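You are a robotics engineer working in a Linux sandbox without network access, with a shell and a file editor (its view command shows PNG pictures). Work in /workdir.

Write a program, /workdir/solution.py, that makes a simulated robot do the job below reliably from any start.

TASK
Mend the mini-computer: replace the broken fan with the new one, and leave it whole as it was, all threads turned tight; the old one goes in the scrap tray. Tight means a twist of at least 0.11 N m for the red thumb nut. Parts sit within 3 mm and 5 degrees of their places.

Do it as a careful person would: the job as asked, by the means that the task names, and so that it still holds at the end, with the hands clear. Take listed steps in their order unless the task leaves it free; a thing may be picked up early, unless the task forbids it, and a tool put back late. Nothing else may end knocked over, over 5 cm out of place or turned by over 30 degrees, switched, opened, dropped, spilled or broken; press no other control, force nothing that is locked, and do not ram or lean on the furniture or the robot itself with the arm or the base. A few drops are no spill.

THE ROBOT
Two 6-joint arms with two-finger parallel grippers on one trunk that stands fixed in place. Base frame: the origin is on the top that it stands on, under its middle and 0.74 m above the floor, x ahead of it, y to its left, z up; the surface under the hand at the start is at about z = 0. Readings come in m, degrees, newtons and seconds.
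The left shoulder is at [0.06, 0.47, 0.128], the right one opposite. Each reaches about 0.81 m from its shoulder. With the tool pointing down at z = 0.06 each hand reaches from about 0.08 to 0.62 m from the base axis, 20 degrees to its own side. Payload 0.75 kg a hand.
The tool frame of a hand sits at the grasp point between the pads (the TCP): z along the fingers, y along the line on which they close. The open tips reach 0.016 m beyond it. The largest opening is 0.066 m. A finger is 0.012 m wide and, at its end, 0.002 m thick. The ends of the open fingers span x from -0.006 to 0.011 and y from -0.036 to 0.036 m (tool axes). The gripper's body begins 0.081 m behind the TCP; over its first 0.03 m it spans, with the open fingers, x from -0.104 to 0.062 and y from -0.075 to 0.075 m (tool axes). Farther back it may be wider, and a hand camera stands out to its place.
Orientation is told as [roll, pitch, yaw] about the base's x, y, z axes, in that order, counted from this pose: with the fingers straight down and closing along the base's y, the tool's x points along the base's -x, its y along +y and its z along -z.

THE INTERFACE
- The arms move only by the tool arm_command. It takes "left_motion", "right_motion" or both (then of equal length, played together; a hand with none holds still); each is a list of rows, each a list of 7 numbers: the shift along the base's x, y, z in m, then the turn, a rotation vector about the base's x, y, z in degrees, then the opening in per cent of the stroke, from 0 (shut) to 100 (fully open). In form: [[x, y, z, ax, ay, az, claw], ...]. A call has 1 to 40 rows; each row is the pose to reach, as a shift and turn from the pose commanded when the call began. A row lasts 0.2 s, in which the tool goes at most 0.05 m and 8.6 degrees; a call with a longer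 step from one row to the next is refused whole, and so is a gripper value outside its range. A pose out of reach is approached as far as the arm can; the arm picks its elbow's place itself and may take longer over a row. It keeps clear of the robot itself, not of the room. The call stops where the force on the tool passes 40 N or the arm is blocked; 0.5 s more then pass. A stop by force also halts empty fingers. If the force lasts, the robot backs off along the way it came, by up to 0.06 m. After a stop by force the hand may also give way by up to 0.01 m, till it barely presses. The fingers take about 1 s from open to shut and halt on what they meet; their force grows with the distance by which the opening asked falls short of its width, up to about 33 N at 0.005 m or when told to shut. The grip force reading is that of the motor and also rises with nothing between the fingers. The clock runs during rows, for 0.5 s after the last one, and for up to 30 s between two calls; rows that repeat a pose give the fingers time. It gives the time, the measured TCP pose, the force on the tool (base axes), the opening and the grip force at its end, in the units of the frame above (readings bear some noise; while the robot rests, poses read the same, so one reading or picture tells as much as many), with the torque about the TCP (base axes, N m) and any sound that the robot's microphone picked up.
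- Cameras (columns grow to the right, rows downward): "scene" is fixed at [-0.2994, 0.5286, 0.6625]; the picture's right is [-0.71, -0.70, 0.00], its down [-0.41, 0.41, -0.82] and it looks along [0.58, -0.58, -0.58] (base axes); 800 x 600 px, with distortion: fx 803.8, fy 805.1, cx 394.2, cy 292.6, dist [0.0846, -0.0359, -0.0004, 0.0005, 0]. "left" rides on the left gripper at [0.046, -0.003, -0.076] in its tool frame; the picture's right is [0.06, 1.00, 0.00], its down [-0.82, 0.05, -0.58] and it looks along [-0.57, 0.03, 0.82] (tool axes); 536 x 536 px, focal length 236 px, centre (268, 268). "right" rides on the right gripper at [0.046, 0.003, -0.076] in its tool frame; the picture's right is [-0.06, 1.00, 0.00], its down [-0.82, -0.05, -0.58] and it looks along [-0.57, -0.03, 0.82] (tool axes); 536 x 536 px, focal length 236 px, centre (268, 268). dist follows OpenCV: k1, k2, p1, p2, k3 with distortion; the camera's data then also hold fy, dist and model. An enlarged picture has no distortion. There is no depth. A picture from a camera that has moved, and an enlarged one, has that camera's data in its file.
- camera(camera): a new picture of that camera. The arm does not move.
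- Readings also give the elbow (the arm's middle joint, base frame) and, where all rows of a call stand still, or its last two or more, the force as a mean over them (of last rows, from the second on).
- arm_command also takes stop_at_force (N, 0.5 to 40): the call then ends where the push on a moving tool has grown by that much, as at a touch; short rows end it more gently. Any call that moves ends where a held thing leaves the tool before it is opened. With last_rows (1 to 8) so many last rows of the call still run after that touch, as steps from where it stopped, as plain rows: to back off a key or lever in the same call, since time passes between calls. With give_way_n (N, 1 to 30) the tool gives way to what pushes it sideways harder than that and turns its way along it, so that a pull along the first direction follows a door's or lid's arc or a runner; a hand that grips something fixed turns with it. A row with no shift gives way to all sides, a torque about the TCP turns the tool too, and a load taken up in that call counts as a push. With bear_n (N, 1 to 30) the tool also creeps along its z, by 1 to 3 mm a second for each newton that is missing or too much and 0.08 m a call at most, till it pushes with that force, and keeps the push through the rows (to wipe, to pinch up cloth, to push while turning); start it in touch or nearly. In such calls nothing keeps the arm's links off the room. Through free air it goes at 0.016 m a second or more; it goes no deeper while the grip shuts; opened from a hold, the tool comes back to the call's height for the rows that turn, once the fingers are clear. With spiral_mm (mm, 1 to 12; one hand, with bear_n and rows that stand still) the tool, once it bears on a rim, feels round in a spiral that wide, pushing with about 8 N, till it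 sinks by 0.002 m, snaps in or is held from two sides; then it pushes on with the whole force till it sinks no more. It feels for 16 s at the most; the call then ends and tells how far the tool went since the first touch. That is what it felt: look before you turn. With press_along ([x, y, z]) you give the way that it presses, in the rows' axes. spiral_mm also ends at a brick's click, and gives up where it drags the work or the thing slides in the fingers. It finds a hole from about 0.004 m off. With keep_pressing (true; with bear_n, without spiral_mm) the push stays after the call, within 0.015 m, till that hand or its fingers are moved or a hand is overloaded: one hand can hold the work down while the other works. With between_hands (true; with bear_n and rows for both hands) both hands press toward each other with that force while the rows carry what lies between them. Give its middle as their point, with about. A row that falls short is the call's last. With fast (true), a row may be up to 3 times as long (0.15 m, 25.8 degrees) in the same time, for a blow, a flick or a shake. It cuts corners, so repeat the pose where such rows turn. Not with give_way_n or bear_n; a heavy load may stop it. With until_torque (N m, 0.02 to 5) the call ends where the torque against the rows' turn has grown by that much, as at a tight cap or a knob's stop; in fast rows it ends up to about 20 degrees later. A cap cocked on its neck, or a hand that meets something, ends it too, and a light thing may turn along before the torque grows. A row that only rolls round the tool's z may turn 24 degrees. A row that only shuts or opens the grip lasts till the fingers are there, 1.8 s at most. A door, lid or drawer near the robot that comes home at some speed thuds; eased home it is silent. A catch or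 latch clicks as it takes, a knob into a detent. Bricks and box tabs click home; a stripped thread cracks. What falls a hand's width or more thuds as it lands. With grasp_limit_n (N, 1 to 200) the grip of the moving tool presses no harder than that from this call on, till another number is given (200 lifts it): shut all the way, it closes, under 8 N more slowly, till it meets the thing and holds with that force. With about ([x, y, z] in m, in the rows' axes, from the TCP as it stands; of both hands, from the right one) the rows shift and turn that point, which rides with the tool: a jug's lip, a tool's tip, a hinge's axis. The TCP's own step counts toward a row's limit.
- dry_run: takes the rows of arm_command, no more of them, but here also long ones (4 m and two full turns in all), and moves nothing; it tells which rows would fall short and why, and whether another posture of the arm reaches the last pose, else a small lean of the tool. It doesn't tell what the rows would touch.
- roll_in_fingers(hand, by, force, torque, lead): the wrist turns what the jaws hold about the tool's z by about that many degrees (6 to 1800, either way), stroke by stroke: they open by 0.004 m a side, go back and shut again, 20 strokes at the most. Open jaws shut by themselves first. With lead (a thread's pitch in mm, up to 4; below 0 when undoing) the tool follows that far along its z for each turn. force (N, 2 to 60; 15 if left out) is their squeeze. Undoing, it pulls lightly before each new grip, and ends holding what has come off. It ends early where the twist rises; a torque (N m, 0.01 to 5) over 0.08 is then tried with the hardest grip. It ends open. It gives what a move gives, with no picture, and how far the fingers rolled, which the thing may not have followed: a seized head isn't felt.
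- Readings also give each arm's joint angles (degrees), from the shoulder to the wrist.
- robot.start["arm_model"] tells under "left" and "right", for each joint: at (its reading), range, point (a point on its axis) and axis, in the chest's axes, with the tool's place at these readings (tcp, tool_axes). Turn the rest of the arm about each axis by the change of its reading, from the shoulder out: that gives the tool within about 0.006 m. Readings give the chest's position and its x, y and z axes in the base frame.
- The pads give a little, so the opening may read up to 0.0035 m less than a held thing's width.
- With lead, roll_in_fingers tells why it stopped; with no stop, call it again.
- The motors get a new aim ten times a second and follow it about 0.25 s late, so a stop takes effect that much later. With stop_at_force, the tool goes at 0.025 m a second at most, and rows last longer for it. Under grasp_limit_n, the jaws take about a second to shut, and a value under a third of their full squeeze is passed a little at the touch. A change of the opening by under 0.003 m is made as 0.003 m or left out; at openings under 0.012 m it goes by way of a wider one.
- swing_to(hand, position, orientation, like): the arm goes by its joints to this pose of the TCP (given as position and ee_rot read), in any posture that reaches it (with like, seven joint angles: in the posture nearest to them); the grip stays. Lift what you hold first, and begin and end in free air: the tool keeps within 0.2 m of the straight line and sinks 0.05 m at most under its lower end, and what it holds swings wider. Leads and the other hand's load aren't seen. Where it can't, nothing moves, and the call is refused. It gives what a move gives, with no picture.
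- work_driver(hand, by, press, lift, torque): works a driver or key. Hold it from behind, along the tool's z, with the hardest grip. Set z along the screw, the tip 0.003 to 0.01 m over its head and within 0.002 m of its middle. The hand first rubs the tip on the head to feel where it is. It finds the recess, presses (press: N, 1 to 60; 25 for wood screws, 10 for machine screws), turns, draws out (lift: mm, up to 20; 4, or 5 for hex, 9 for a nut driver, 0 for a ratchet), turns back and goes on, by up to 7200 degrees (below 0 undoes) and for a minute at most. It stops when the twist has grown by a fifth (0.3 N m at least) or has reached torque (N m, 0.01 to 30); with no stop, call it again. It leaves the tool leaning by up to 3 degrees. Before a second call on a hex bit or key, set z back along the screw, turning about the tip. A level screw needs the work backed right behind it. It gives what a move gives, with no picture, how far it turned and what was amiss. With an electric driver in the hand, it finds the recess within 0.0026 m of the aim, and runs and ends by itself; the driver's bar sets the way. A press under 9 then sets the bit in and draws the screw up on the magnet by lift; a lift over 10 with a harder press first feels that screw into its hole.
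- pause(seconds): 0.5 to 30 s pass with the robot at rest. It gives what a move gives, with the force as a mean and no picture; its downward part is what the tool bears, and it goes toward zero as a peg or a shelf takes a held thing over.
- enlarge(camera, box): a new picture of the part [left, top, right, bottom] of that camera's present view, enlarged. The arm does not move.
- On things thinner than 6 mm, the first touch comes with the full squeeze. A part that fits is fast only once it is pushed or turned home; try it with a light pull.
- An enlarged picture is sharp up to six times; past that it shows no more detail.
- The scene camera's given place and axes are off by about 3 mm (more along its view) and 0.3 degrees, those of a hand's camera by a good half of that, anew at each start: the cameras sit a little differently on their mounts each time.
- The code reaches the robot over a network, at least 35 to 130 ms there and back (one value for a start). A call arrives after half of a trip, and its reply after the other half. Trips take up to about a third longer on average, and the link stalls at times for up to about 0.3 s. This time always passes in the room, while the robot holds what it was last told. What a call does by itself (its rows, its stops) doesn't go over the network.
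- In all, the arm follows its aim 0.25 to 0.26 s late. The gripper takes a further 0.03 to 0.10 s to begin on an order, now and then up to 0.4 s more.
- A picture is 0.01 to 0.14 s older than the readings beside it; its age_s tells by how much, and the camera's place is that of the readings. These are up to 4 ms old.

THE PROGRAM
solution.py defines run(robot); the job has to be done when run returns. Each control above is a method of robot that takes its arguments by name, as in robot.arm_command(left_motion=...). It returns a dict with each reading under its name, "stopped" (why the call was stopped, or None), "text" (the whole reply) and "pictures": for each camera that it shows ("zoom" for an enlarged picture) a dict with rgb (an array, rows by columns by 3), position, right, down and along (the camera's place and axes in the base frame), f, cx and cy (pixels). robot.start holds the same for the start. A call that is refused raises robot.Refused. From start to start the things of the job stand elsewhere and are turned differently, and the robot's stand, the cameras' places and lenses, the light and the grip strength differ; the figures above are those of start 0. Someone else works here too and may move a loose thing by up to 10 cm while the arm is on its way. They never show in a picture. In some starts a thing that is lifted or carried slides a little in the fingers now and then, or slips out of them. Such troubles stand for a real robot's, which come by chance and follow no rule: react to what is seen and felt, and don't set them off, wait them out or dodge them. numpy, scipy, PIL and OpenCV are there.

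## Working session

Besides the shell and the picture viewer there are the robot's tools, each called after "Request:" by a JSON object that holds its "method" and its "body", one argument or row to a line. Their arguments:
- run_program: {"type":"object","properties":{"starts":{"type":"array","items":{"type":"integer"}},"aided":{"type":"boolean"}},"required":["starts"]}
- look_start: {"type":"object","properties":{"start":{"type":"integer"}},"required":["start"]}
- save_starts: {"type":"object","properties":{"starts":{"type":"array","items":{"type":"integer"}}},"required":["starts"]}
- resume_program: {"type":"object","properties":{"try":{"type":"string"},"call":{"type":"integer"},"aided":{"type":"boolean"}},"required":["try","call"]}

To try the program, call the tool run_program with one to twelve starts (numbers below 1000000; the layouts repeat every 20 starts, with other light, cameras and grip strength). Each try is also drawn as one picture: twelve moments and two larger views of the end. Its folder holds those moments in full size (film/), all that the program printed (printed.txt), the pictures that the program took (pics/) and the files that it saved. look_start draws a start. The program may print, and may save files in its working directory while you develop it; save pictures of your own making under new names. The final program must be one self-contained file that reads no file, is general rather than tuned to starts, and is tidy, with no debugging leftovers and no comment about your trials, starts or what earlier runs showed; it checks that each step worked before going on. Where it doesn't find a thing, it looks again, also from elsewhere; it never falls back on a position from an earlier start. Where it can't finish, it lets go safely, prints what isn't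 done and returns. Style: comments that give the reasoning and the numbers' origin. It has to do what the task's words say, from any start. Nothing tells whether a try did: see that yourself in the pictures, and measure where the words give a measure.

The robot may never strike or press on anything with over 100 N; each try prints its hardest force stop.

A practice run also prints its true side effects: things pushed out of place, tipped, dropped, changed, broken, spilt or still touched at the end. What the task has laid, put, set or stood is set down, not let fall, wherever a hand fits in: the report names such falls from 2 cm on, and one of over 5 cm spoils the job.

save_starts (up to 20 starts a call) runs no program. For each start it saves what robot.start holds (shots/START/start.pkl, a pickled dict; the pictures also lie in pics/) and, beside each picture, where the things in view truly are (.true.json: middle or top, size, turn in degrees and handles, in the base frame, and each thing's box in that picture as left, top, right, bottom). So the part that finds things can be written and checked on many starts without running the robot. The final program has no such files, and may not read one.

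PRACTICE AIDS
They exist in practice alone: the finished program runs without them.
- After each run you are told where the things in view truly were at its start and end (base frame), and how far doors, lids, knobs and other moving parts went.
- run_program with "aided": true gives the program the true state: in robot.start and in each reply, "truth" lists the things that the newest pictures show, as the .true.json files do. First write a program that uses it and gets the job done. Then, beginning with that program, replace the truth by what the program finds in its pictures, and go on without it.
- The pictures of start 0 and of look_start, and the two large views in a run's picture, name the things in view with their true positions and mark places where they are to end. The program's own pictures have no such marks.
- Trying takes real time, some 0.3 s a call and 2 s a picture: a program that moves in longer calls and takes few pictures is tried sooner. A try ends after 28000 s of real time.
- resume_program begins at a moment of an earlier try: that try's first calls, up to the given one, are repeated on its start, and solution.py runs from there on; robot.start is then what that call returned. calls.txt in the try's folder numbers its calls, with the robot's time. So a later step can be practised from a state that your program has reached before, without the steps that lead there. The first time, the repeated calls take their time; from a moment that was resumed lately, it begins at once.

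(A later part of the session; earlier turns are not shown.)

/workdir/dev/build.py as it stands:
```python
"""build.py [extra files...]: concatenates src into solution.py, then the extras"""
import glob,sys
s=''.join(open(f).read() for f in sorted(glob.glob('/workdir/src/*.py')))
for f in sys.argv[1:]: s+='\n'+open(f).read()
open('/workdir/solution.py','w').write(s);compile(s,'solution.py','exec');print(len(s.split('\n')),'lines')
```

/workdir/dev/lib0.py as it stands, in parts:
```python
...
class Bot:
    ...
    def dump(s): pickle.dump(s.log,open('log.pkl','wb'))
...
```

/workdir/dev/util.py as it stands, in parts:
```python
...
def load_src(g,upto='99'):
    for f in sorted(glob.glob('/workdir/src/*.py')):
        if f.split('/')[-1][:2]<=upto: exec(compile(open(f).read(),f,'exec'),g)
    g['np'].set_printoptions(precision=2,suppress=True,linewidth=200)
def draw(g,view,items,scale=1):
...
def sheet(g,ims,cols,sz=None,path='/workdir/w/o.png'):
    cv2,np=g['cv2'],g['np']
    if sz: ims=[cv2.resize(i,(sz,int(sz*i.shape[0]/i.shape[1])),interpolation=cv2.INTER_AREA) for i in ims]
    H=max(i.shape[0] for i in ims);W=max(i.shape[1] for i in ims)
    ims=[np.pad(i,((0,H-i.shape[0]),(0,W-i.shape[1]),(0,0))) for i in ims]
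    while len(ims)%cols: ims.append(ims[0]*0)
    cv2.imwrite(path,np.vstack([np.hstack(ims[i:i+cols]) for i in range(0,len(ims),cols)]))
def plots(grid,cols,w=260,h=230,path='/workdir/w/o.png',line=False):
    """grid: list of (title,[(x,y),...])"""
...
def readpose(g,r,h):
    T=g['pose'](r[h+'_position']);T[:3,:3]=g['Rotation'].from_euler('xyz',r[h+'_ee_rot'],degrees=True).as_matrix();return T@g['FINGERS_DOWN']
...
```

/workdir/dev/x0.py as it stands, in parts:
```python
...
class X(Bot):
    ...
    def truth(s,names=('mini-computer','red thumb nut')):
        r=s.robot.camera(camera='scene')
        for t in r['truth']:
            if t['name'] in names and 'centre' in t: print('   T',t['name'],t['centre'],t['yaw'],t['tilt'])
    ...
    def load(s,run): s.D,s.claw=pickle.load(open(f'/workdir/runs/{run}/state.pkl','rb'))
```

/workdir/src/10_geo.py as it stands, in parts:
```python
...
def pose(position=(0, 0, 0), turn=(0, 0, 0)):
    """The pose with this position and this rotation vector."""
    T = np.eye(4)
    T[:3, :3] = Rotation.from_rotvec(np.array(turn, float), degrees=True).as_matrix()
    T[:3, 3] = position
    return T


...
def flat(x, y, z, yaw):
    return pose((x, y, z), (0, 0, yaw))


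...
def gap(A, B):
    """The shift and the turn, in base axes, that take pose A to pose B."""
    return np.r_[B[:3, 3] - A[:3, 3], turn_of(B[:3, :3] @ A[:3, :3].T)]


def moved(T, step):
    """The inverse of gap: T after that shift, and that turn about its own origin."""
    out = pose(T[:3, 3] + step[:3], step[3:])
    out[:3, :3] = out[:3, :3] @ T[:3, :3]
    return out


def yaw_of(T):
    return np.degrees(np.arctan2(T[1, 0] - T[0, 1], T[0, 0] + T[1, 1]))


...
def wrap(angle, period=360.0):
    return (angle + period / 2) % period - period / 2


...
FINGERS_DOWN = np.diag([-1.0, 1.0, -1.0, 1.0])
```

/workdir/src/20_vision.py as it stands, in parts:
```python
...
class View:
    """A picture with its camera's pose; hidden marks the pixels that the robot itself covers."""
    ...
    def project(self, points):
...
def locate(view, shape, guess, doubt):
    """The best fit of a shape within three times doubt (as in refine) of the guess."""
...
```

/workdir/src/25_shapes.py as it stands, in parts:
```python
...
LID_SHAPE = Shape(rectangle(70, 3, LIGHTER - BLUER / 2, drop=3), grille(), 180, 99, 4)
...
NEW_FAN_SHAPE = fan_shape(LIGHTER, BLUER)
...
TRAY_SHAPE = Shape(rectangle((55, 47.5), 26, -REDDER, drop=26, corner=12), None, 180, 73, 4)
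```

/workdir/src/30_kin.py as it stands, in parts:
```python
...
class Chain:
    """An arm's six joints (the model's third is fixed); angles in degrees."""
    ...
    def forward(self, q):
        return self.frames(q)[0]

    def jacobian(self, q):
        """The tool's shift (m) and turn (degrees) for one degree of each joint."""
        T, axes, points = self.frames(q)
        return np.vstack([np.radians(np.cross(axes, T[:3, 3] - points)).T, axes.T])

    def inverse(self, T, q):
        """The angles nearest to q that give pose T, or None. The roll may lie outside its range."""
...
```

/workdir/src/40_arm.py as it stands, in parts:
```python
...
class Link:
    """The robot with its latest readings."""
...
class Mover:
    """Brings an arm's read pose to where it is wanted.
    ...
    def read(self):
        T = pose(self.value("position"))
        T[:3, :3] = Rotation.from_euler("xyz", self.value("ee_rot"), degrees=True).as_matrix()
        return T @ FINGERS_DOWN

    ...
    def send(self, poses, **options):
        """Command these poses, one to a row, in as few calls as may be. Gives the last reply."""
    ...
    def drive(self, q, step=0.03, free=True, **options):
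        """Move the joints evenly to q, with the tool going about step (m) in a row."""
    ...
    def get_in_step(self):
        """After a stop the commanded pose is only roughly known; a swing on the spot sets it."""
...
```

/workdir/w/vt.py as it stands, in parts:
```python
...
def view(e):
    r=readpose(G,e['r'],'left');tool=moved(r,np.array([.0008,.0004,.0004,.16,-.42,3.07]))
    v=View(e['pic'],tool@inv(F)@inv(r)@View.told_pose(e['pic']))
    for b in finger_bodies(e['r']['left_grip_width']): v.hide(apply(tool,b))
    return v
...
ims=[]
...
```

View /workdir/w/o.png

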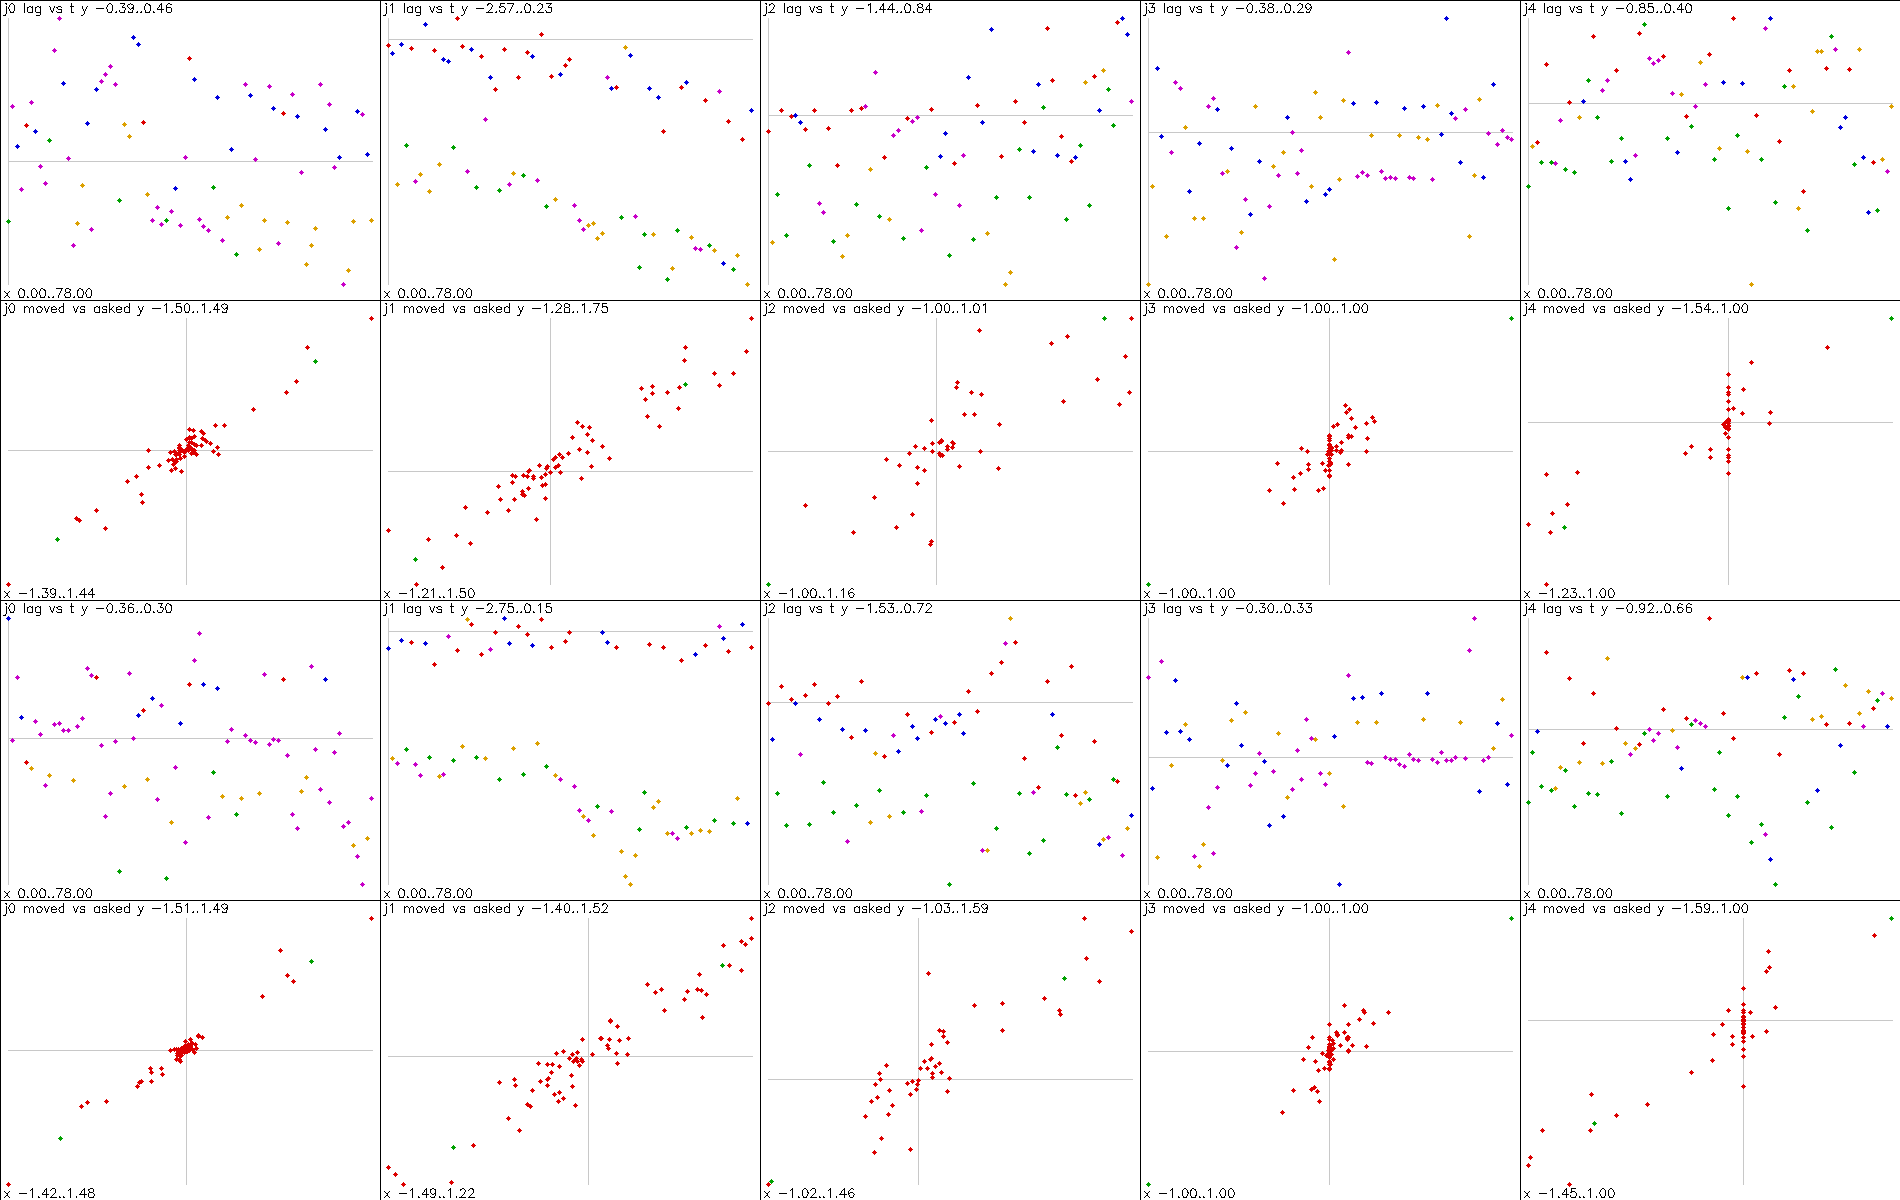

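```bash
cd /workdir; cat > w/x15.py <<'E'
import pickle
np.set_printoptions(precision=2,suppress=True,linewidth=200)
def run(robot):
    link=Link(robot);A={s:Mover(link,s) for s in('left','right')};out=[]
    for s,y in(('right',-.42),('left',.42)):
        a=A[s];a.drive(a.chain.inverse(flat(.3,y,.25,0)@FINGERS_DOWN,a.joints));a.get_in_step()
    a=A['left'];rng=np.random.default_rng(1);U=np.array([1e3,1e3,1e3,1,1,1])
    P=flat(.3,.1,.15,-30)@FINGERS_DOWN;q0=a.chain.inverse(P,a.joints)
    old=link.call
    def call(c,**k):
        r=old(c,**k);out.append((c,k,{x:y for x,y in r.items() if x.startswith('left') or x in('stopped','time_s')},a.command.copy()));return r
    link.call=call
    def line(T):
        g=gap(a.command,T);n=int(1+max(norm(g[:3])/.02,norm(g[3:])/4));a.send([moved(a.command,g*(k+1)/n) for k in range(n)])
    def std(tag):
        line(a.chain.forward(q0+[3,-3,3,3,-3,3]));line(P);print(tag,(gap(P,a.read)*U),q0-a.joints)
    def sync():
        link.call('swing_to',hand='left',position=P[:3,3].tolist(),orientation=[0,0,-30]);a.command=P
    a.drive(q0);sync();std('synced');std('synced')
    print(robot.dry_run(left_motion=[[0,0,0,0,0,0,100]])['text'])
    print(robot.dry_run(left_motion=[[.6,0,0,0,0,0,100]]))
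    for rep in range(3):
        for i in range(16):
            T=pose(rng.normal(0,.002 if rep<2 else .01,3))@P
            a.drive(a.chain.inverse(T,a.joints),step=.01)
        std('walked');std('walked');sync();std('synced');std('synced')
    pickle.dump(out,open('out.pkl','wb'))
E
python3 dev/build.py w/x15.py
```

```text
573 lines
```

Request:
{"method": "run_program", "body": {
  "starts": [19]
}}

```text
start 19: the program ran to its end; ended at 80 s after 87 calls; force stops 0; side effects: none; picture: runs/015_start19/film.png
truly, at the start (base frame, m): mini-computer middle [0.438, 0.241, 0.027], turned -101.0 degrees; air duct middle [0.438, 0.241, 0.041], turned -101.0 degrees; computer lid middle [0.438, 0.241, 0.051], turned -101.0 degrees; new fan middle [0.16, 0.009, 0.006], turned -52.0 degrees; red thumb nut middle [0.392, 0.309, 0.052], turned -101.0 degrees; red thumb nut middle [0.483, 0.173, 0.052], turned -101.0 degrees; broken fan middle [0.438, 0.241, 0.03], turned -101.0 degrees; scrap tray top [0.304, -0.064, 0.004], turned 77.0 degrees; server frame middle [0.38, -0.455, 0.068], turned -90.0 degrees; hard drive middle [0.355, -0.316, 0.058], turned -90.0 degrees; dust screen middle [0.455, -0.297, 0.056], turned -90.0 degrees; front panel middle [0.412, -0.665, 0.064], turned -90.0 degrees; vented panel middle [0.449, -0.665, 0.064], turned -90.0 degrees; drive comb middle [0.25, -0.425, 0.008], turned -90.0 degrees; hard drive middle [0.355, -0.272, 0.058], turned -90.0 degrees; server leaflet middle [0.644, -0.395, 0.133], turned -90.0 degrees
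truly, at the end (base frame, m): mini-computer middle [0.438, 0.241, 0.027], turned -101.0 degrees; air duct middle [0.438, 0.241, 0.041], turned -101.0 degrees; computer lid middle [0.438, 0.241, 0.051], turned -101.0 degrees; new fan middle [0.16, 0.009, 0.006], turned -52.0 degrees; red thumb nut middle [0.392, 0.309, 0.052], turned -101.0 degrees; red thumb nut middle [0.483, 0.173, 0.052], turned -101.0 degrees; broken fan middle [0.438, 0.241, 0.03], turned -101.0 degrees; scrap tray top [0.304, -0.064, 0.004], turned 77.0 degrees; scrap tray middle [0.304, -0.064, 0.013], turned 77.0 degrees; hard drive middle [0.355, -0.316, 0.058], turned -90.0 degrees; server frame middle [0.38, -0.455, 0.068], turned -90.0 degrees; drive comb middle [0.25, -0.425, 0.008], turned -90.0 degrees; hard drive middle [0.355, -0.272, 0.058], turned -90.0 degrees; controller card middle [0.261, -0.25, 0.037], turned -90.0 degrees; hard drive middle [0.355, -0.228, 0.058], turned -90.0 degrees; dust screen middle [0.455, -0.297, 0.056], turned -90.0 degrees
synced [-3.8   1.7  -6.4   0.55  0.95 -0.  ] [-0.07 -0.2  -0.95 -0.51  0.17  0.02]
synced [-3.2   1.2  -5.6   0.76  0.72  0.2 ] [-0.18 -0.35 -0.57 -0.2  -0.11 -0.34]
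every row is in reach
{'stopped': None, 'text': 'left hand would fall short: row 1 (row 1: the arm is stretched; short by 0.415 m and 0.0 degrees; no clear posture reaches the last pose from here)', 'left hand would fall short': 'row 1 (row 1: the arm is stretched; short by 0.415 m and 0.0 degrees; no clear posture reaches the last pose from here)', 'pictures': {}}
walked [-2.8   0.5  -6.6   0.85  0.67 -0.  ] [-0.22 -0.57 -0.43 -0.1  -0.07 -0.2 ]
walked [-3.3   1.4  -6.3   0.68  0.99  0.2 ] [-0.05 -0.39 -0.65 -0.47 -0.07 -0.17]
synced [-3.2   2.6  -5.6   0.62  0.68  0.4 ] [-0.06 -0.03 -1.05 -0.24  0.19 -0.42]
synced [-3.1   2.8  -5.    0.5   0.87 -0.1 ] [ 0.07  0.01 -1.   -0.46  0.09  0.24]
walked [-1.7   2.   -5.8   0.45  0.78  0.3 ] [ 0.14 -0.23 -0.79 -0.42  0.22 -0.09]
walked [-2.9   1.5  -7.4   0.45  0.78 -0.1 ] [-0.03 -0.24 -1.08 -0.41  0.52  0.15]
synced [-2.1   2.8  -6.2   0.67  0.77  0.3 ] [ 0.1  -0.19 -0.92 -0.28  0.13 -0.15]
synced [-2.9   1.7  -6.1   0.79  0.58  0.3 ] [-0.17 -0.29 -0.76 -0.06  0.06 -0.46]
walked [-3.4   2.8  -5.2   0.62  0.68  0.2 ] [-0.07  0.04 -1.07 -0.24  0.14 -0.22]
walked [-3.3   1.9  -6.7   0.67  0.77  0.3 ] [-0.1  -0.23 -0.96 -0.29  0.21 -0.35]
synced [-4.2   2.2  -7.5   0.4   0.69  0.3 ] [-0.14  0.07 -1.56 -0.37  0.78 -0.37]
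synced [-4.    1.8  -6.6   0.8   0.58  0.2 ] [-0.28 -0.17 -1.03 -0.06  0.22 -0.47]
```

```bash
cd /workdir; cat > w/an15.py <<'E'
import sys;sys.path.insert(0,'dev')
from util import *
load_src(globals(),'40');G=globals()
st,rd,pics=pickle.load(open('runs/014_start19/home.pkl','rb'))
ch=Chain(st['arm_model']['left'],np.array(st['chest position']))
O=pickle.load(open('runs/015_start19/out.pkl','rb'));U=np.array([1e3,1e3,1e3,1,1,1])
P=flat(.3,.1,.15,-30)@FINGERS_DOWN
D=[];S=[]
for c,k,r,cmd in O:
    told=np.array(r['left_joint angles'])[ch.used];R=readpose(G,r,'left');q=ch.inverse(R,told)
    D.append(np.r_[gap(ch.forward(told),R)*U,q-told])
    if c=='arm_command':
        last=np.array(k['left_motion'][-1][:6])
        if norm(gap(moved(cmd,last),P))<1e-6:
            J=ch.jacobian(q);J=J*np.array([1,1,1,np.pi/180,np.pi/180,np.pi/180])[:,None]*180/np.pi
            S.append(np.r_[told,gap(P,R)*U,J.T@np.r_[r['left_ft_force'],r['left_torque']]]);print(told,gap(P,R)*U,J.T@np.r_[r['left_ft_force'],r['left_torque']])
D=np.array(D);print(D.mean(0),D.std(0),np.array(S).std(0),sep='\n')
E
python3 w/an15.py
```

```text
[57.1 17.2 83.1  0.5 80.7 27. ] [-3.8   1.7  -6.4   0.55  0.95 -0.  ] [0.11 0.51 1.68 0.13 0.9  0.02]
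[57.2 17.4 82.7  0.2 80.9 27.3] [-3.2   1.2  -5.6   0.76  0.72  0.2 ] [-0.02  0.14  1.58  0.04  1.01  0.04]
[57.2 17.6 82.6  0.1 80.9 27.2] [-2.8   0.5  -6.6   0.85  0.67 -0.  ] [-0.01  0.18  1.48  0.04  0.93  0.01]
[57.1 17.4 82.7  0.5 81.  27.2] [-3.3   1.4  -6.3   0.68  0.99  0.2 ] [0.06 0.42 1.95 0.1  1.16 0.02]
[57.1 17.1 83.1  0.2 80.7 27.4] [-3.2   2.6  -5.6   0.62  0.68  0.4 ] [ 0.12  0.54  1.89  0.1   1.08 -0.03]
[57.  17.1 83.1  0.4 80.8 26.8] [-3.1   2.8  -5.    0.5   0.87 -0.1 ] [-0.14  0.34  1.9   0.    1.18  0.02]
[56.9 17.2 83.   0.4 80.6 27.1] [-1.7   2.   -5.8   0.45  0.78  0.3 ] [-0.21  0.59  1.96 -0.04  1.04  0.03]
[57.1 17.3 83.1  0.4 80.4 26.8] [-2.9   1.5  -7.4   0.45  0.78 -0.1 ] [0.02 0.19 1.56 0.07 0.96 0.01]
[57.  17.2 83.   0.3 80.7 27.1] [-2.1   2.8  -6.2   0.67  0.77  0.3 ] [ 0.26  0.44  1.7   0.13  0.96 -0.  ]
[57.2 17.3 82.9  0.1 80.8 27.4] [-2.9   1.7  -6.1   0.79  0.58  0.3 ] [-0.16  0.48  1.97 -0.01  1.16  0.01]
[57.1 17.1 83.1  0.2 80.8 27.2] [-3.4   2.8  -5.2   0.62  0.68  0.2 ] [0.2  0.38 1.79 0.14 1.03 0.02]
[57.1 17.3 83.   0.3 80.7 27.3] [-3.3   1.9  -6.7   0.67  0.77  0.3 ] [0.24 0.32 1.91 0.16 1.17 0.04]
[57.1 17.  83.6  0.4 80.1 27.3] [-4.2   2.2  -7.5   0.4   0.69  0.3 ] [-0.07  0.45  1.8   0.    1.01  0.03]
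[57.3 17.2 83.1  0.1 80.7 27.4] [-4.    1.8  -6.6   0.8   0.58  0.2 ] [-0.21  0.12  1.81 -0.08  1.18  0.03]
[ 0.11  0.07  0.02  0.    0.02  0.01 -0.02  0.01 -0.01  0.01  0.02 -0.02]
[0.25 0.23 0.3  0.05 0.05 0.05 0.04 0.04 0.06 0.04 0.05 0.04]
[0.1  0.15 0.23 0.14 0.22 0.19 0.64 0.65 0.71 0.14 0.12 0.16 0.15 0.15 0.16 0.07 0.1  0.02]
```

```bash
cd /workdir; head -24 runs/013_start1/printed.txt | cut -c1-100; cat > w/an15b.py <<'E'
exec(open('w/an15.py').read().split('D=[]')[0])
for c,k,r,cmd in O[8:42]:
    if c!='arm_command': continue
    R=readpose(G,r,'left');C=moved(cmd,np.array(k['left_motion'][-1][:6]));q=ch.inverse(R,np.array(r['left_joint angles'])[ch.used]);a=ch.inverse(C,q)
    J=ch.jacobian(q)*np.array([1,1,1,np.pi/180,np.pi/180,np.pi/180])[:,None]*180/np.pi
    print(len(k['left_motion']),a-q,J.T@np.r_[r['left_ft_force'],r['left_torque']])
E
python3 w/an15b.py
```

```text
go [0. 0. 0.] [-4.4  3.4 -1.1] [-6.3 -0.  -0.2] None []
zero [0. 0. 0.] [-4.1  3.8 -1. ] [-5.8 -0.1 -1.1] None []
zero [0. 0. 0.] [-4.   3.9 -0.9] [-5.3  0.7 -1.2] None []
zero [0. 0. 0.] [-3.9  3.8 -0.9] [-4.7  0.1 -1.4] None []
zero [0. 0. 0.] [-3.9  3.8 -0.9] [-5.   0.1 -0.3] None []
zero [0. 0. 0.] [-3.8  3.8 -0.8] [-4.7  0.4 -1.8] None []
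zero [0. 0. 0.] [-3.7  3.8 -0.8] [-3.8 -0.2 -1.3] None []
zero [0. 0. 0.] [-3.7  3.8 -0.8] [-3.4 -0.1 -0.6] None []
zero [0. 0. 0.] [-3.6  3.7 -0.8] [-3.4 -0.1  0.5] None []
rad [ 0.7 -0.   0. ] [-3.6  3.7 -0.8] [-4.1  1.3 -2.1] None []
rad [ 1.4 -0.   0. ] [-3.5  3.7 -0.8] [-4.5  0.2 -0.6] None []
rad [ 2.1 -0.   0. ] [-3.5  3.7 -0.8] [-3.9  0.7  0. ] None []
rad [ 2.8 -0.   0. ] [-3.2  3.6 -0.8] [-3.7  0.7 -0.4] None []
rad [ 3.5 -0.   0. ] [-3.1  3.6 -0.8] [-4.7  1.1 -0.3] None []
rad [ 4.2 -0.   0. ] [-3.1  3.6 -0.8] [-3.5  0.2 -0.8] None []
rad [ 4.9 -0.   0. ] [-3.   3.5 -0.8] [-3.6  0.4 -0.1] None []
rad [ 5.6 -0.   0. ] [-3.   3.6 -0.8] [-3.3  0.8  0.2] None []
rad [ 6.3 -0.   0. ] [-3.   3.6 -0.8] [-2.9  0.8  0.1] None []
rad [ 7. -0.  0.] [-2.9  3.6 -0.8] [-2.7 -0.4 -0.3] None []
rad [ 6.3 -0.   0. ] [-2.9  3.6 -0.8] [-3.   0.1 -0.5] None []
rad [ 5.6 -0.   0. ] [-2.9  3.6 -0.8] [ 1.1 -0.5  0.2] None []
rad [ 4.9 -0.   0. ] [-3.   3.5 -0.9] [ 1.6 -0.2  0.4] None []
rad [ 4.2 -0.   0. ] [-4.5  3.5 -2.3] [ 2.9 -0.3  1.6] None []
rad [ 3.5 -0.   0. ] [-4.9  3.3 -2.9] [4.4 0.4 0.6] None []
1 [-0.05 -0.2  -0.66  0.11  0.03 -0.08] [-0.12  0.32  1.47 -0.05  0.91 -0.  ]
1 [-0.22 -0.37 -0.53 -0.03 -0.38 -0.12] [0.01 0.01 1.5  0.07 1.23 0.03]
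1 [ 0.18 -2.06  0.47 -0.05 -0.78  0.17] [ 0.19 -0.3  -2.19  0.13 -1.44 -0.02]
1 [-0.17 -0.25 -0.25  0.03 -0.26 -0.14] [ 0.2  -0.65 -0.14  0.14  0.34  0.01]
1 [ 0.07 -1.93  0.16  0.28 -0.02  0.16] [-0.27  0.04 -1.8  -0.14 -1.5   0.04]
1 [-0.15 -1.74 -0.13 -0.19  0.03 -0.1 ] [-0.19 -0.08 -2.   -0.08 -1.41  0.04]
1 [ 0.09 -0.14 -1.07 -0.1   0.16  0.2 ] [-0.02  0.2   1.66  0.03  1.26 -0.03]
1 [-0.11 -1.69 -0.66 -0.06  0.2  -0.11] [-0.1   0.88 -0.43 -0.09 -0.82 -0.  ]
1 [-0.18 -0.06 -1.04  0.11  0.09 -0.07] [ 0.21  0.96  1.97  0.07  1.01 -0.  ]
1 [-0.26 -1.87  0.01  0.15 -0.13 -0.03] [ 0.1   0.37 -1.82  0.07 -1.64  0.02]
1 [ 0.21 -0.12 -0.92  0.   -0.27  0.49] [-0.31  0.14  1.4  -0.18  1.12  0.  ]
1 [-0.15 -0.1  -0.31 -0.05 -0.09 -0.01] [ 0.21 -0.79 -0.87  0.16 -0.14 -0.  ]
1 [-0.05 -1.75 -0.83  0.08 -0.18 -0.05] [-0.01  1.27  0.22 -0.   -0.6   0.02]
1 [-0.05 -1.54 -0.02 -0.08 -0.32  0.02] [ 0.33  0.01 -1.73  0.19 -1.3   0.01]
2 [-0.04 -1.86  0.08  0.31 -0.38 -0.02] [ 0.22 -0.11 -1.98  0.09 -1.33 -0.01]
2 [-0.22 -0.57 -0.43 -0.1  -0.07 -0.2 ] [-0.01  0.18  1.48  0.04  0.93  0.01]
2 [ 0.01 -1.92  0.4   0.12 -0.77  0.24] [-0.4   0.52 -1.65 -0.19 -1.37  0.01]
2 [-0.05 -0.39 -0.65 -0.47 -0.07 -0.17] [0.06 0.42 1.95 0.1  1.16 0.02]
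2 [ 0.03 -1.83  0.16  0.22 -0.44 -0.04] [-0.03  0.16 -1.75 -0.03 -1.3  -0.  ]
2 [-0.06 -0.03 -1.05 -0.24  0.19 -0.42] [ 0.12  0.54  1.89  0.1   1.08 -0.03]
2 [-0.08 -1.93  0.08 -0.02 -0.46 -0.11] [-0.32  0.29 -1.89 -0.17 -1.46 -0.02]
2 [ 0.07  0.01 -1.   -0.46  0.09  0.24] [-0.14  0.34  1.9   0.    1.18  0.02]
1 [-0.1  -1.63 -0.81 -0.18 -0.07 -0.  ] [ 0.4   1.03  0.43  0.18 -0.27 -0.04]
1 [ 0.06 -1.62 -0.21  0.03 -0.09  0.  ] [-0.48  0.23 -1.74 -0.25 -1.31 -0.02]
1 [-0.17  0.08 -1.26  0.17  0.37 -0.12] [ 0.25  0.24  1.63  0.07  1.   -0.02]
1 [ 0.09 -0.15 -0.16  0.14 -0.22  0.12] [ 0.2  -0.47 -0.34  0.07  0.02  0.01]
1 [-0.32 -1.87  0.09  0.03 -0.47 -0.17] [-0.37 -0.06 -1.95 -0.13 -1.38  0.02]
1 [ 0.07 -1.87  0.1  -0.01 -0.45  0.12] [ 0.09  0.   -2.2   0.06 -1.65  0.  ]
1 [-0.16 -0.22  0.01 -0.16 -0.43  0.02] [ 0.07 -0.71 -0.07  0.04  0.42  0.02]
1 [-0.2  -2.14 -0.27  0.17 -0.27 -0.25] [-0.14  1.05  0.31 -0.07 -0.43 -0.01]
1 [ 0.21 -2.1   0.49  0.04 -0.49 -0.06] [-0.29 -0.1  -2.14 -0.21 -1.53 -0.01]
1 [-0.22 -0.39 -0.64 -0.11 -0.33 -0.16] [0.5  0.34 1.64 0.3  1.2  0.02]
1 [ 0.14 -2.14 -0.51 -0.07 -0.12  0.1 ] [ 0.06  1.65  0.79 -0.01 -0.35 -0.03]
```

```bash
cd /workdir; cat > w/x16.py <<'E'
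import pickle
np.set_printoptions(precision=2,suppress=True,linewidth=200)
def run(robot):
    link=Link(robot);A={s:Mover(link,s) for s in('left','right')};out=[]
    for s,y in(('right',-.42),('left',.42)):
        a=A[s];a.drive(a.chain.inverse(flat(.3,y,.25,0)@FINGERS_DOWN,a.joints));a.get_in_step()
    a=A['left'];U=np.array([1e3,1e3,1e3,1,1,1])
    P=flat(.3,.15,.15,-30)@FINGERS_DOWN;q0=a.chain.inverse(P,a.joints);d=np.array([1,-1,1,1,-1,1.])
    a.drive(q0)
    def to(q,tag,n=1,hold=0,**k):
        T=a.chain.forward(q);g=gap(a.command,T);C=a.command
        r=a.send([moved(C,g*(i+1)/n) for i in range(n)]+[T]*hold,**k);out.append((tag,q,a.joints,gap(T,a.read)*U,r['time_s'],np.r_[r['left_ft_force'],r['left_torque']]))
    for tag,s,N,k in(('0',0,12,{}),('.03',.03,24,{}),('.1',.1,20,{}),('.3',.3,16,{}),('.8',.8,12,{}),('.3 n4',.3,12,dict(n=4)),('.3 hold3',.3,12,dict(hold=3)),('.3 stop',.3,12,dict(stop_at_force=30))):
        q=q0-d*s*N/2
        to(q-2*d,'x',3);to(q,'x')
        for i in range(N): q=q+s*d;to(q,tag,**k)
    pickle.dump(out,open('out.pkl','wb'))
E
python3 dev/build.py w/x16.py
cat > w/an16.py <<'E'
import sys;sys.path.insert(0,'dev')
from util import *
import numpy as np
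np.set_printoptions(precision=2,suppress=True,linewidth=200)
O=pickle.load(open('runs/016_start19/out.pkl','rb'));grid=[]
for tag in dict.fromkeys(o[0] for o in O):
    if tag=='x':continue
    E=np.array([o[3] for o in O if o[0]==tag]);Q=np.array([o[1]-o[2] for o in O if o[0]==tag]);n=np.arange(len(E))
    print(tag,'cart diff',np.diff(E,axis=0).std(0)/1.41,'joint',np.diff(Q,axis=0).std(0)/1.41)
    grid.append((tag+' xyz',[(n,E[:,i]-E[:,i].mean()) for i in range(3)]));grid.append((tag+' joints',[(n,Q[:,i]-Q[:,i].mean()) for i in range(6)]))
plots(grid,4,400,260,line=True)
E
```

```text
563 lines
```

Request:
{"method": "run_program", "body": {
  "starts": [19]
}}

```text
start 19: the program ran to its end; ended at 128 s after 141 calls; force stops 0; side effects: none; picture: runs/016_start19/film.png
truly, at the start (base frame, m): mini-computer middle [0.438, 0.241, 0.027], turned -101.0 degrees; air duct middle [0.438, 0.241, 0.041], turned -101.0 degrees; computer lid middle [0.438, 0.241, 0.051], turned -101.0 degrees; new fan middle [0.16, 0.009, 0.006], turned -52.0 degrees; red thumb nut middle [0.392, 0.309, 0.052], turned -101.0 degrees; red thumb nut middle [0.483, 0.173, 0.052], turned -101.0 degrees; broken fan middle [0.438, 0.241, 0.03], turned -101.0 degrees; scrap tray top [0.304, -0.064, 0.004], turned 77.0 degrees; server frame middle [0.38, -0.455, 0.068], turned -90.0 degrees; hard drive middle [0.355, -0.316, 0.058], turned -90.0 degrees; dust screen middle [0.455, -0.297, 0.056], turned -90.0 degrees; front panel middle [0.412, -0.665, 0.064], turned -90.0 degrees; vented panel middle [0.449, -0.665, 0.064], turned -90.0 degrees; drive comb middle [0.25, -0.425, 0.008], turned -90.0 degrees; hard drive middle [0.355, -0.272, 0.058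], turned -90.0 degrees; server leaflet middle [0.644, -0.395, 0.133], turned -90.0 degrees
truly, at the end (base frame, m): mini-computer middle [0.438, 0.241, 0.027], turned -101.0 degrees; air duct middle [0.438, 0.241, 0.041], turned -101.0 degrees; computer lid middle [0.438, 0.241, 0.051], turned -101.0 degrees; new fan middle [0.16, 0.009, 0.006], turned -52.0 degrees; red thumb nut middle [0.392, 0.309, 0.052], turned -101.0 degrees; red thumb nut middle [0.483, 0.173, 0.052], turned -101.0 degrees; broken fan middle [0.438, 0.241, 0.03], turned -101.0 degrees; scrap tray top [0.304, -0.064, 0.004], turned 77.0 degrees; hard drive middle [0.355, -0.316, 0.058], turned -90.0 degrees; server frame middle [0.38, -0.455, 0.068], turned -90.0 degrees; drive comb middle [0.25, -0.425, 0.008], turned -90.0 degrees; scrap tray middle [0.304, -0.064, 0.013], turned 77.0 degrees; hard drive middle [0.355, -0.272, 0.058], turned -90.0 degrees; controller card middle [0.261, -0.25, 0.037], turned -90.0 degrees; hard drive middle [0.355, -0.228, 0.058], turned -90.0 degrees; dust screen middle [0.455, -0.297, 0.056], turned -90.0 degrees
```

```bash
cd /workdir; python3 w/an16.py
```

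```text
0 cart diff [0.04 0.03 0.05 0.02 0.01 0.  ] joint [0.01 0.01 0.02 0.02 0.01 0.01]
.03 cart diff [0.27 0.25 0.12 0.06 0.04 0.08] joint [0.05 0.03 0.04 0.07 0.04 0.08]
.1 cart diff [0.34 0.42 0.14 0.15 0.09 0.03] joint [0.07 0.07 0.08 0.13 0.13 0.08]
.3 cart diff [0.36 0.22 0.36 0.17 0.14 0.11] joint [0.09 0.12 0.15 0.15 0.19 0.11]
.8 cart diff [0.43 0.42 0.47 0.17 0.11 0.16] joint [0.13 0.14 0.19 0.17 0.19 0.16]
.3 n4 cart diff [0.53 0.41 0.44 0.09 0.18 0.09] joint [0.09 0.11 0.17 0.14 0.19 0.07]
.3 hold3 cart diff [0.45 0.4  0.45 0.15 0.15 0.08] joint [0.09 0.13 0.13 0.18 0.12 0.16]
.3 stop cart diff [0.27 0.21 0.39 0.22 0.1  0.11] joint [0.09 0.13 0.12 0.19 0.15 0.12]
```

View /workdir/w/o.png

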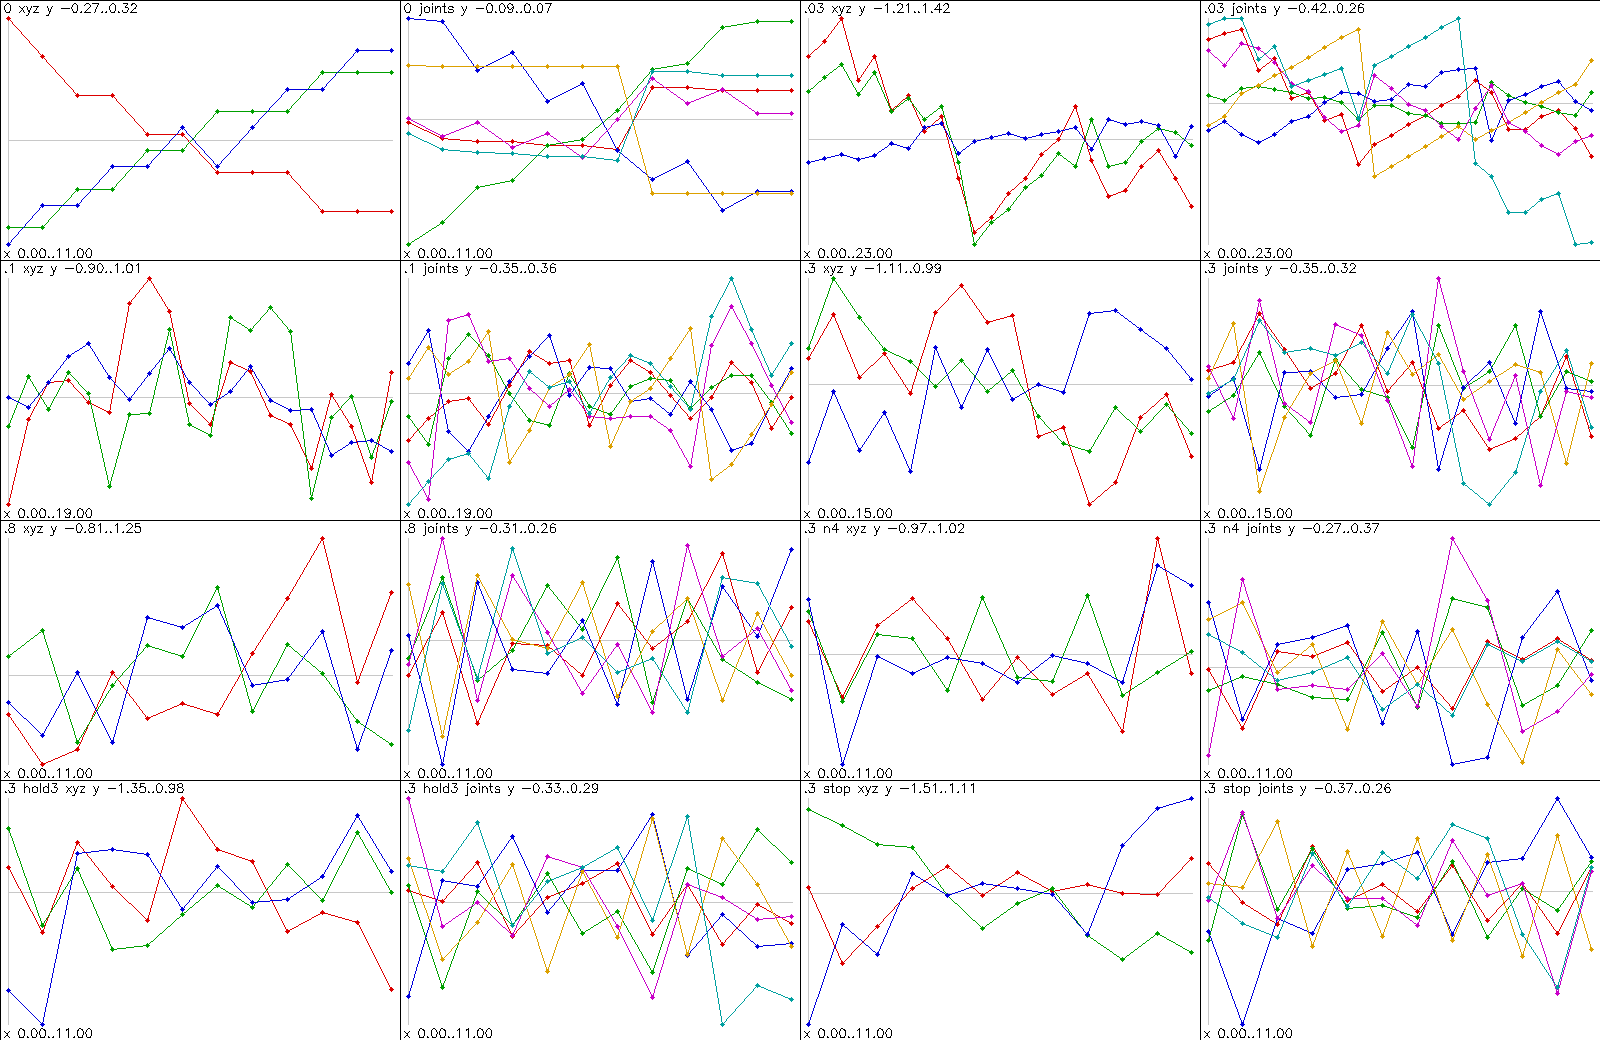

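```bash
cd /workdir; cat > w/sc.py <<'E'
import sys,time;sys.path.insert(0,'dev')
from util import *
load_src(globals(),'30');G=globals()
TR=pickle.load(open('w/truth.pkl','rb'))
TR[5]['scrap tray']=dict(centre=[.187,-.014],yaw=42);TR[19]['scrap tray']=dict(centre=[.304,-.064],yaw=77)
pickle.dump(TR,open('w/truth.pkl','wb'))
J=[(s,pickle.load(open(f'shots/{s}/start.pkl','rb'))['pictures']['scene']) for s in range(20)]+[(s,pickle.load(open(f'runs/014_start{s}/home.pkl','rb'))[2]['scene']['pictures']['scene']) for s in(5,19)]
J=J[int(sys.argv[1])::2]
for s,p in J:
    v=View(p);o=''
    for n,S,z in(('computer lid',LID_SHAPE,.042),('new fan',NEW_FAN_SHAPE,0),('scrap tray',TRAY_SHAPE,0)):
        t=time.time();f=locate(v,S,flat(.28,.04,z,0),[.11,.11,.003,.4,.4,90]);T=TR[s][n];t=time.time()-t
        g=locate(v,S,flat(*T['centre'][:2],z,T['yaw']),[.002,.002,.003,.4,.4,2])
        o+=' | %s %.2f %.2f (%.2f) %.0fs e %3.0f %3.0f'%(n[-4:],f.match,f.shown,g.match,t,norm(f.pose[:2,3]-T['centre'][:2])*1e3,wrap(yaw_of(f.pose)-T['yaw'],S.period))
    print(s,o,flush=True)
E
(python3 w/sc.py 0 > w/a.txt &  python3 w/sc.py 1 > w/b.txt; wait); cat w/a.txt w/b.txt; python3 - <<'E'
import pickle
L=pickle.load(open('/workdir/runs/005_start0/log.pkl','rb'))
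for e in L[:2]: print({k:v for k,v in e['pic'].items() if k!='rgb'},e['r']['left_position'],e['box'])
E
```

```text
Still running in the background as job /tmp/bash_jobs.1000/5bde98456f14 (pid 3050).Traceback (most recent call last):
  File "/workdir/w/sc.py", line 4, in <module>
    TR=pickle.load(open('w/truth.pkl','rb'))
EOFError: Ran out of input
```

```bash
cd /workdir; cat w/a.txt w/b.txt; kill -- -$(cat /tmp/bash_jobs.1000/5bde98456f14/pid); sed -i '/^TR\[5\]/d;/^pickle.dump(TR/d' w/sc.py; python3 -c "
import pickle;t=pickle.load(open('w/truth.pkl','rb'));print(len(t),t[5]['scrap tray'])
L=pickle.load(open('/workdir/runs/005_start0/log.pkl','rb'))
for e in L[:2]: print({k:v for k,v in e['pic'].items() if k!='rgb'},e['r']['left_position'],e['box'])"
```

```text
1  |  lid 0.90 1.00 (0.90) 25s e   7   0 |  fan 0.81 1.00 (0.80) 12s e   6   1 | tray 0.48 0.53 (0.35) 16s e 197  47
3  |  lid 0.73 1.00 (0.92) 31s e   6 -90 |  fan 0.73 1.00 (0.72) 15s e   5  -0 | tray 0.63 1.00 (0.63) 23s e   7   0
5  |  lid 0.74 1.00 (0.73) 28s e   6   0 |  fan 0.67 1.00 (0.65) 14s e   9   0 | tray 0.50 1.00 (0.50) 19s e   5  -0
7  |  lid 0.82 1.00 (0.82) 27s e   7   0 |  fan 0.79 1.00 (0.78) 14s e   7   0 | tray 0.75 1.00 (0.75) 21s e   6   0
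9  |  lid 0.85 1.00 (0.85) 27s e   9   0 |  fan 0.72 1.00 (0.72) 15s e   8  -0 | tray 0.54 1.00 (0.50) 19s e  14 -90
11  |  lid 0.85 1.00 (0.86) 26s e  11  -0 |  fan 0.84 1.00 (0.85) 12s e  10  -0 | tray 0.78 1.00 (0.73) 18s e  16  -0
13  |  lid 0.92 1.00 (0.92) 27s e   5  -0 |  fan 0.76 1.00 (0.76) 14s e   5  -0 | tray 1.00 1.00 (0.55) 19s e  19  -0
15  |  lid 0.74 1.00 (0.96) 25s e   3 -90 |  fan 0.74 1.00 (0.75) 13s e   2  -0 | tray 0.17 1.00 (0.11) 18s e  99 -75
17  |  lid 0.81 1.00 (0.81) 29s e   4  -0 |  fan 0.85 1.00 (0.86) 15s e   3   0 | tray 0.57 1.00 (0.57) 20s e   5  -0
20 {'centre': [0.187, -0.014], 'yaw': 42}
{'position': array([0.1365, 0.0697, 0.2089]), 'right': array([-0.0543,  0.9985, -0.006 ]), 'down': array([0.8136, 0.0477, 0.5795]), 'along': array([ 0.5789,  0.0266, -0.815 ]), 'f': 236.1, 'cx': 268.0, 'cy': 268.0, 'age_s': 0.024} [0.1839, 0.0718, 0.1341] None
{'position': array([0.2182, 0.0427, 0.1741]), 'right': array([-0.0055,  1.    , -0.0057]), 'down': array([0.8265, 0.0077, 0.5629]), 'along': array([ 0.5629, -0.0016, -0.8265]), 'f': 632.9, 'cx': 268.0, 'cy': 450.2, 'age_s': 0.045} [0.2642, 0.0427, 0.0977] [168, 100, 368, 300]
```

```bash
cd /workdir; cat > w/sc2.py <<'E'
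exec(open('w/vt.py').read().split("W=flat")[0])
TR=pickle.load(open('w/truth.pkl','rb'));ims=[]
for s in(1,9,11,13,15,2,4,18):
    v=View(pickle.load(open(f'shots/{s}/start.pkl','rb'))['pictures']['scene']);T=TR[s]['scrap tray'];print(T.get('size'));T=flat(*T['centre'][:2],0,T['yaw'])
    im=draw(G,v,[(TRAY_SHAPE.edges,T)],3);c=(v.project(T[:3,3])*3).astype(int);ims.append(im[c[1]-220:c[1]+180,c[0]-200:c[0]+200])
for i in(8,9,10,11):
    v=view(L['011'][i]);f=locate(v,TRAY_SHAPE,flat(.27,-.114,0,88),[.01,.01,.002,1,1,10]);ims.append(draw(G,v,[(TRAY_SHAPE.edges,f.pose)],1))
sheet(G,ims,4,400)
E
python3 w/sc2.py
```

```text
[0.11, 0.095, 0.026]
[0.11, 0.095, 0.026]
[0.11, 0.095, 0.026]
[0.11, 0.095, 0.026]
[0.11, 0.095, 0.026]
[0.11, 0.095, 0.026]
[0.11, 0.095, 0.026]
[0.11, 0.095, 0.026]
```

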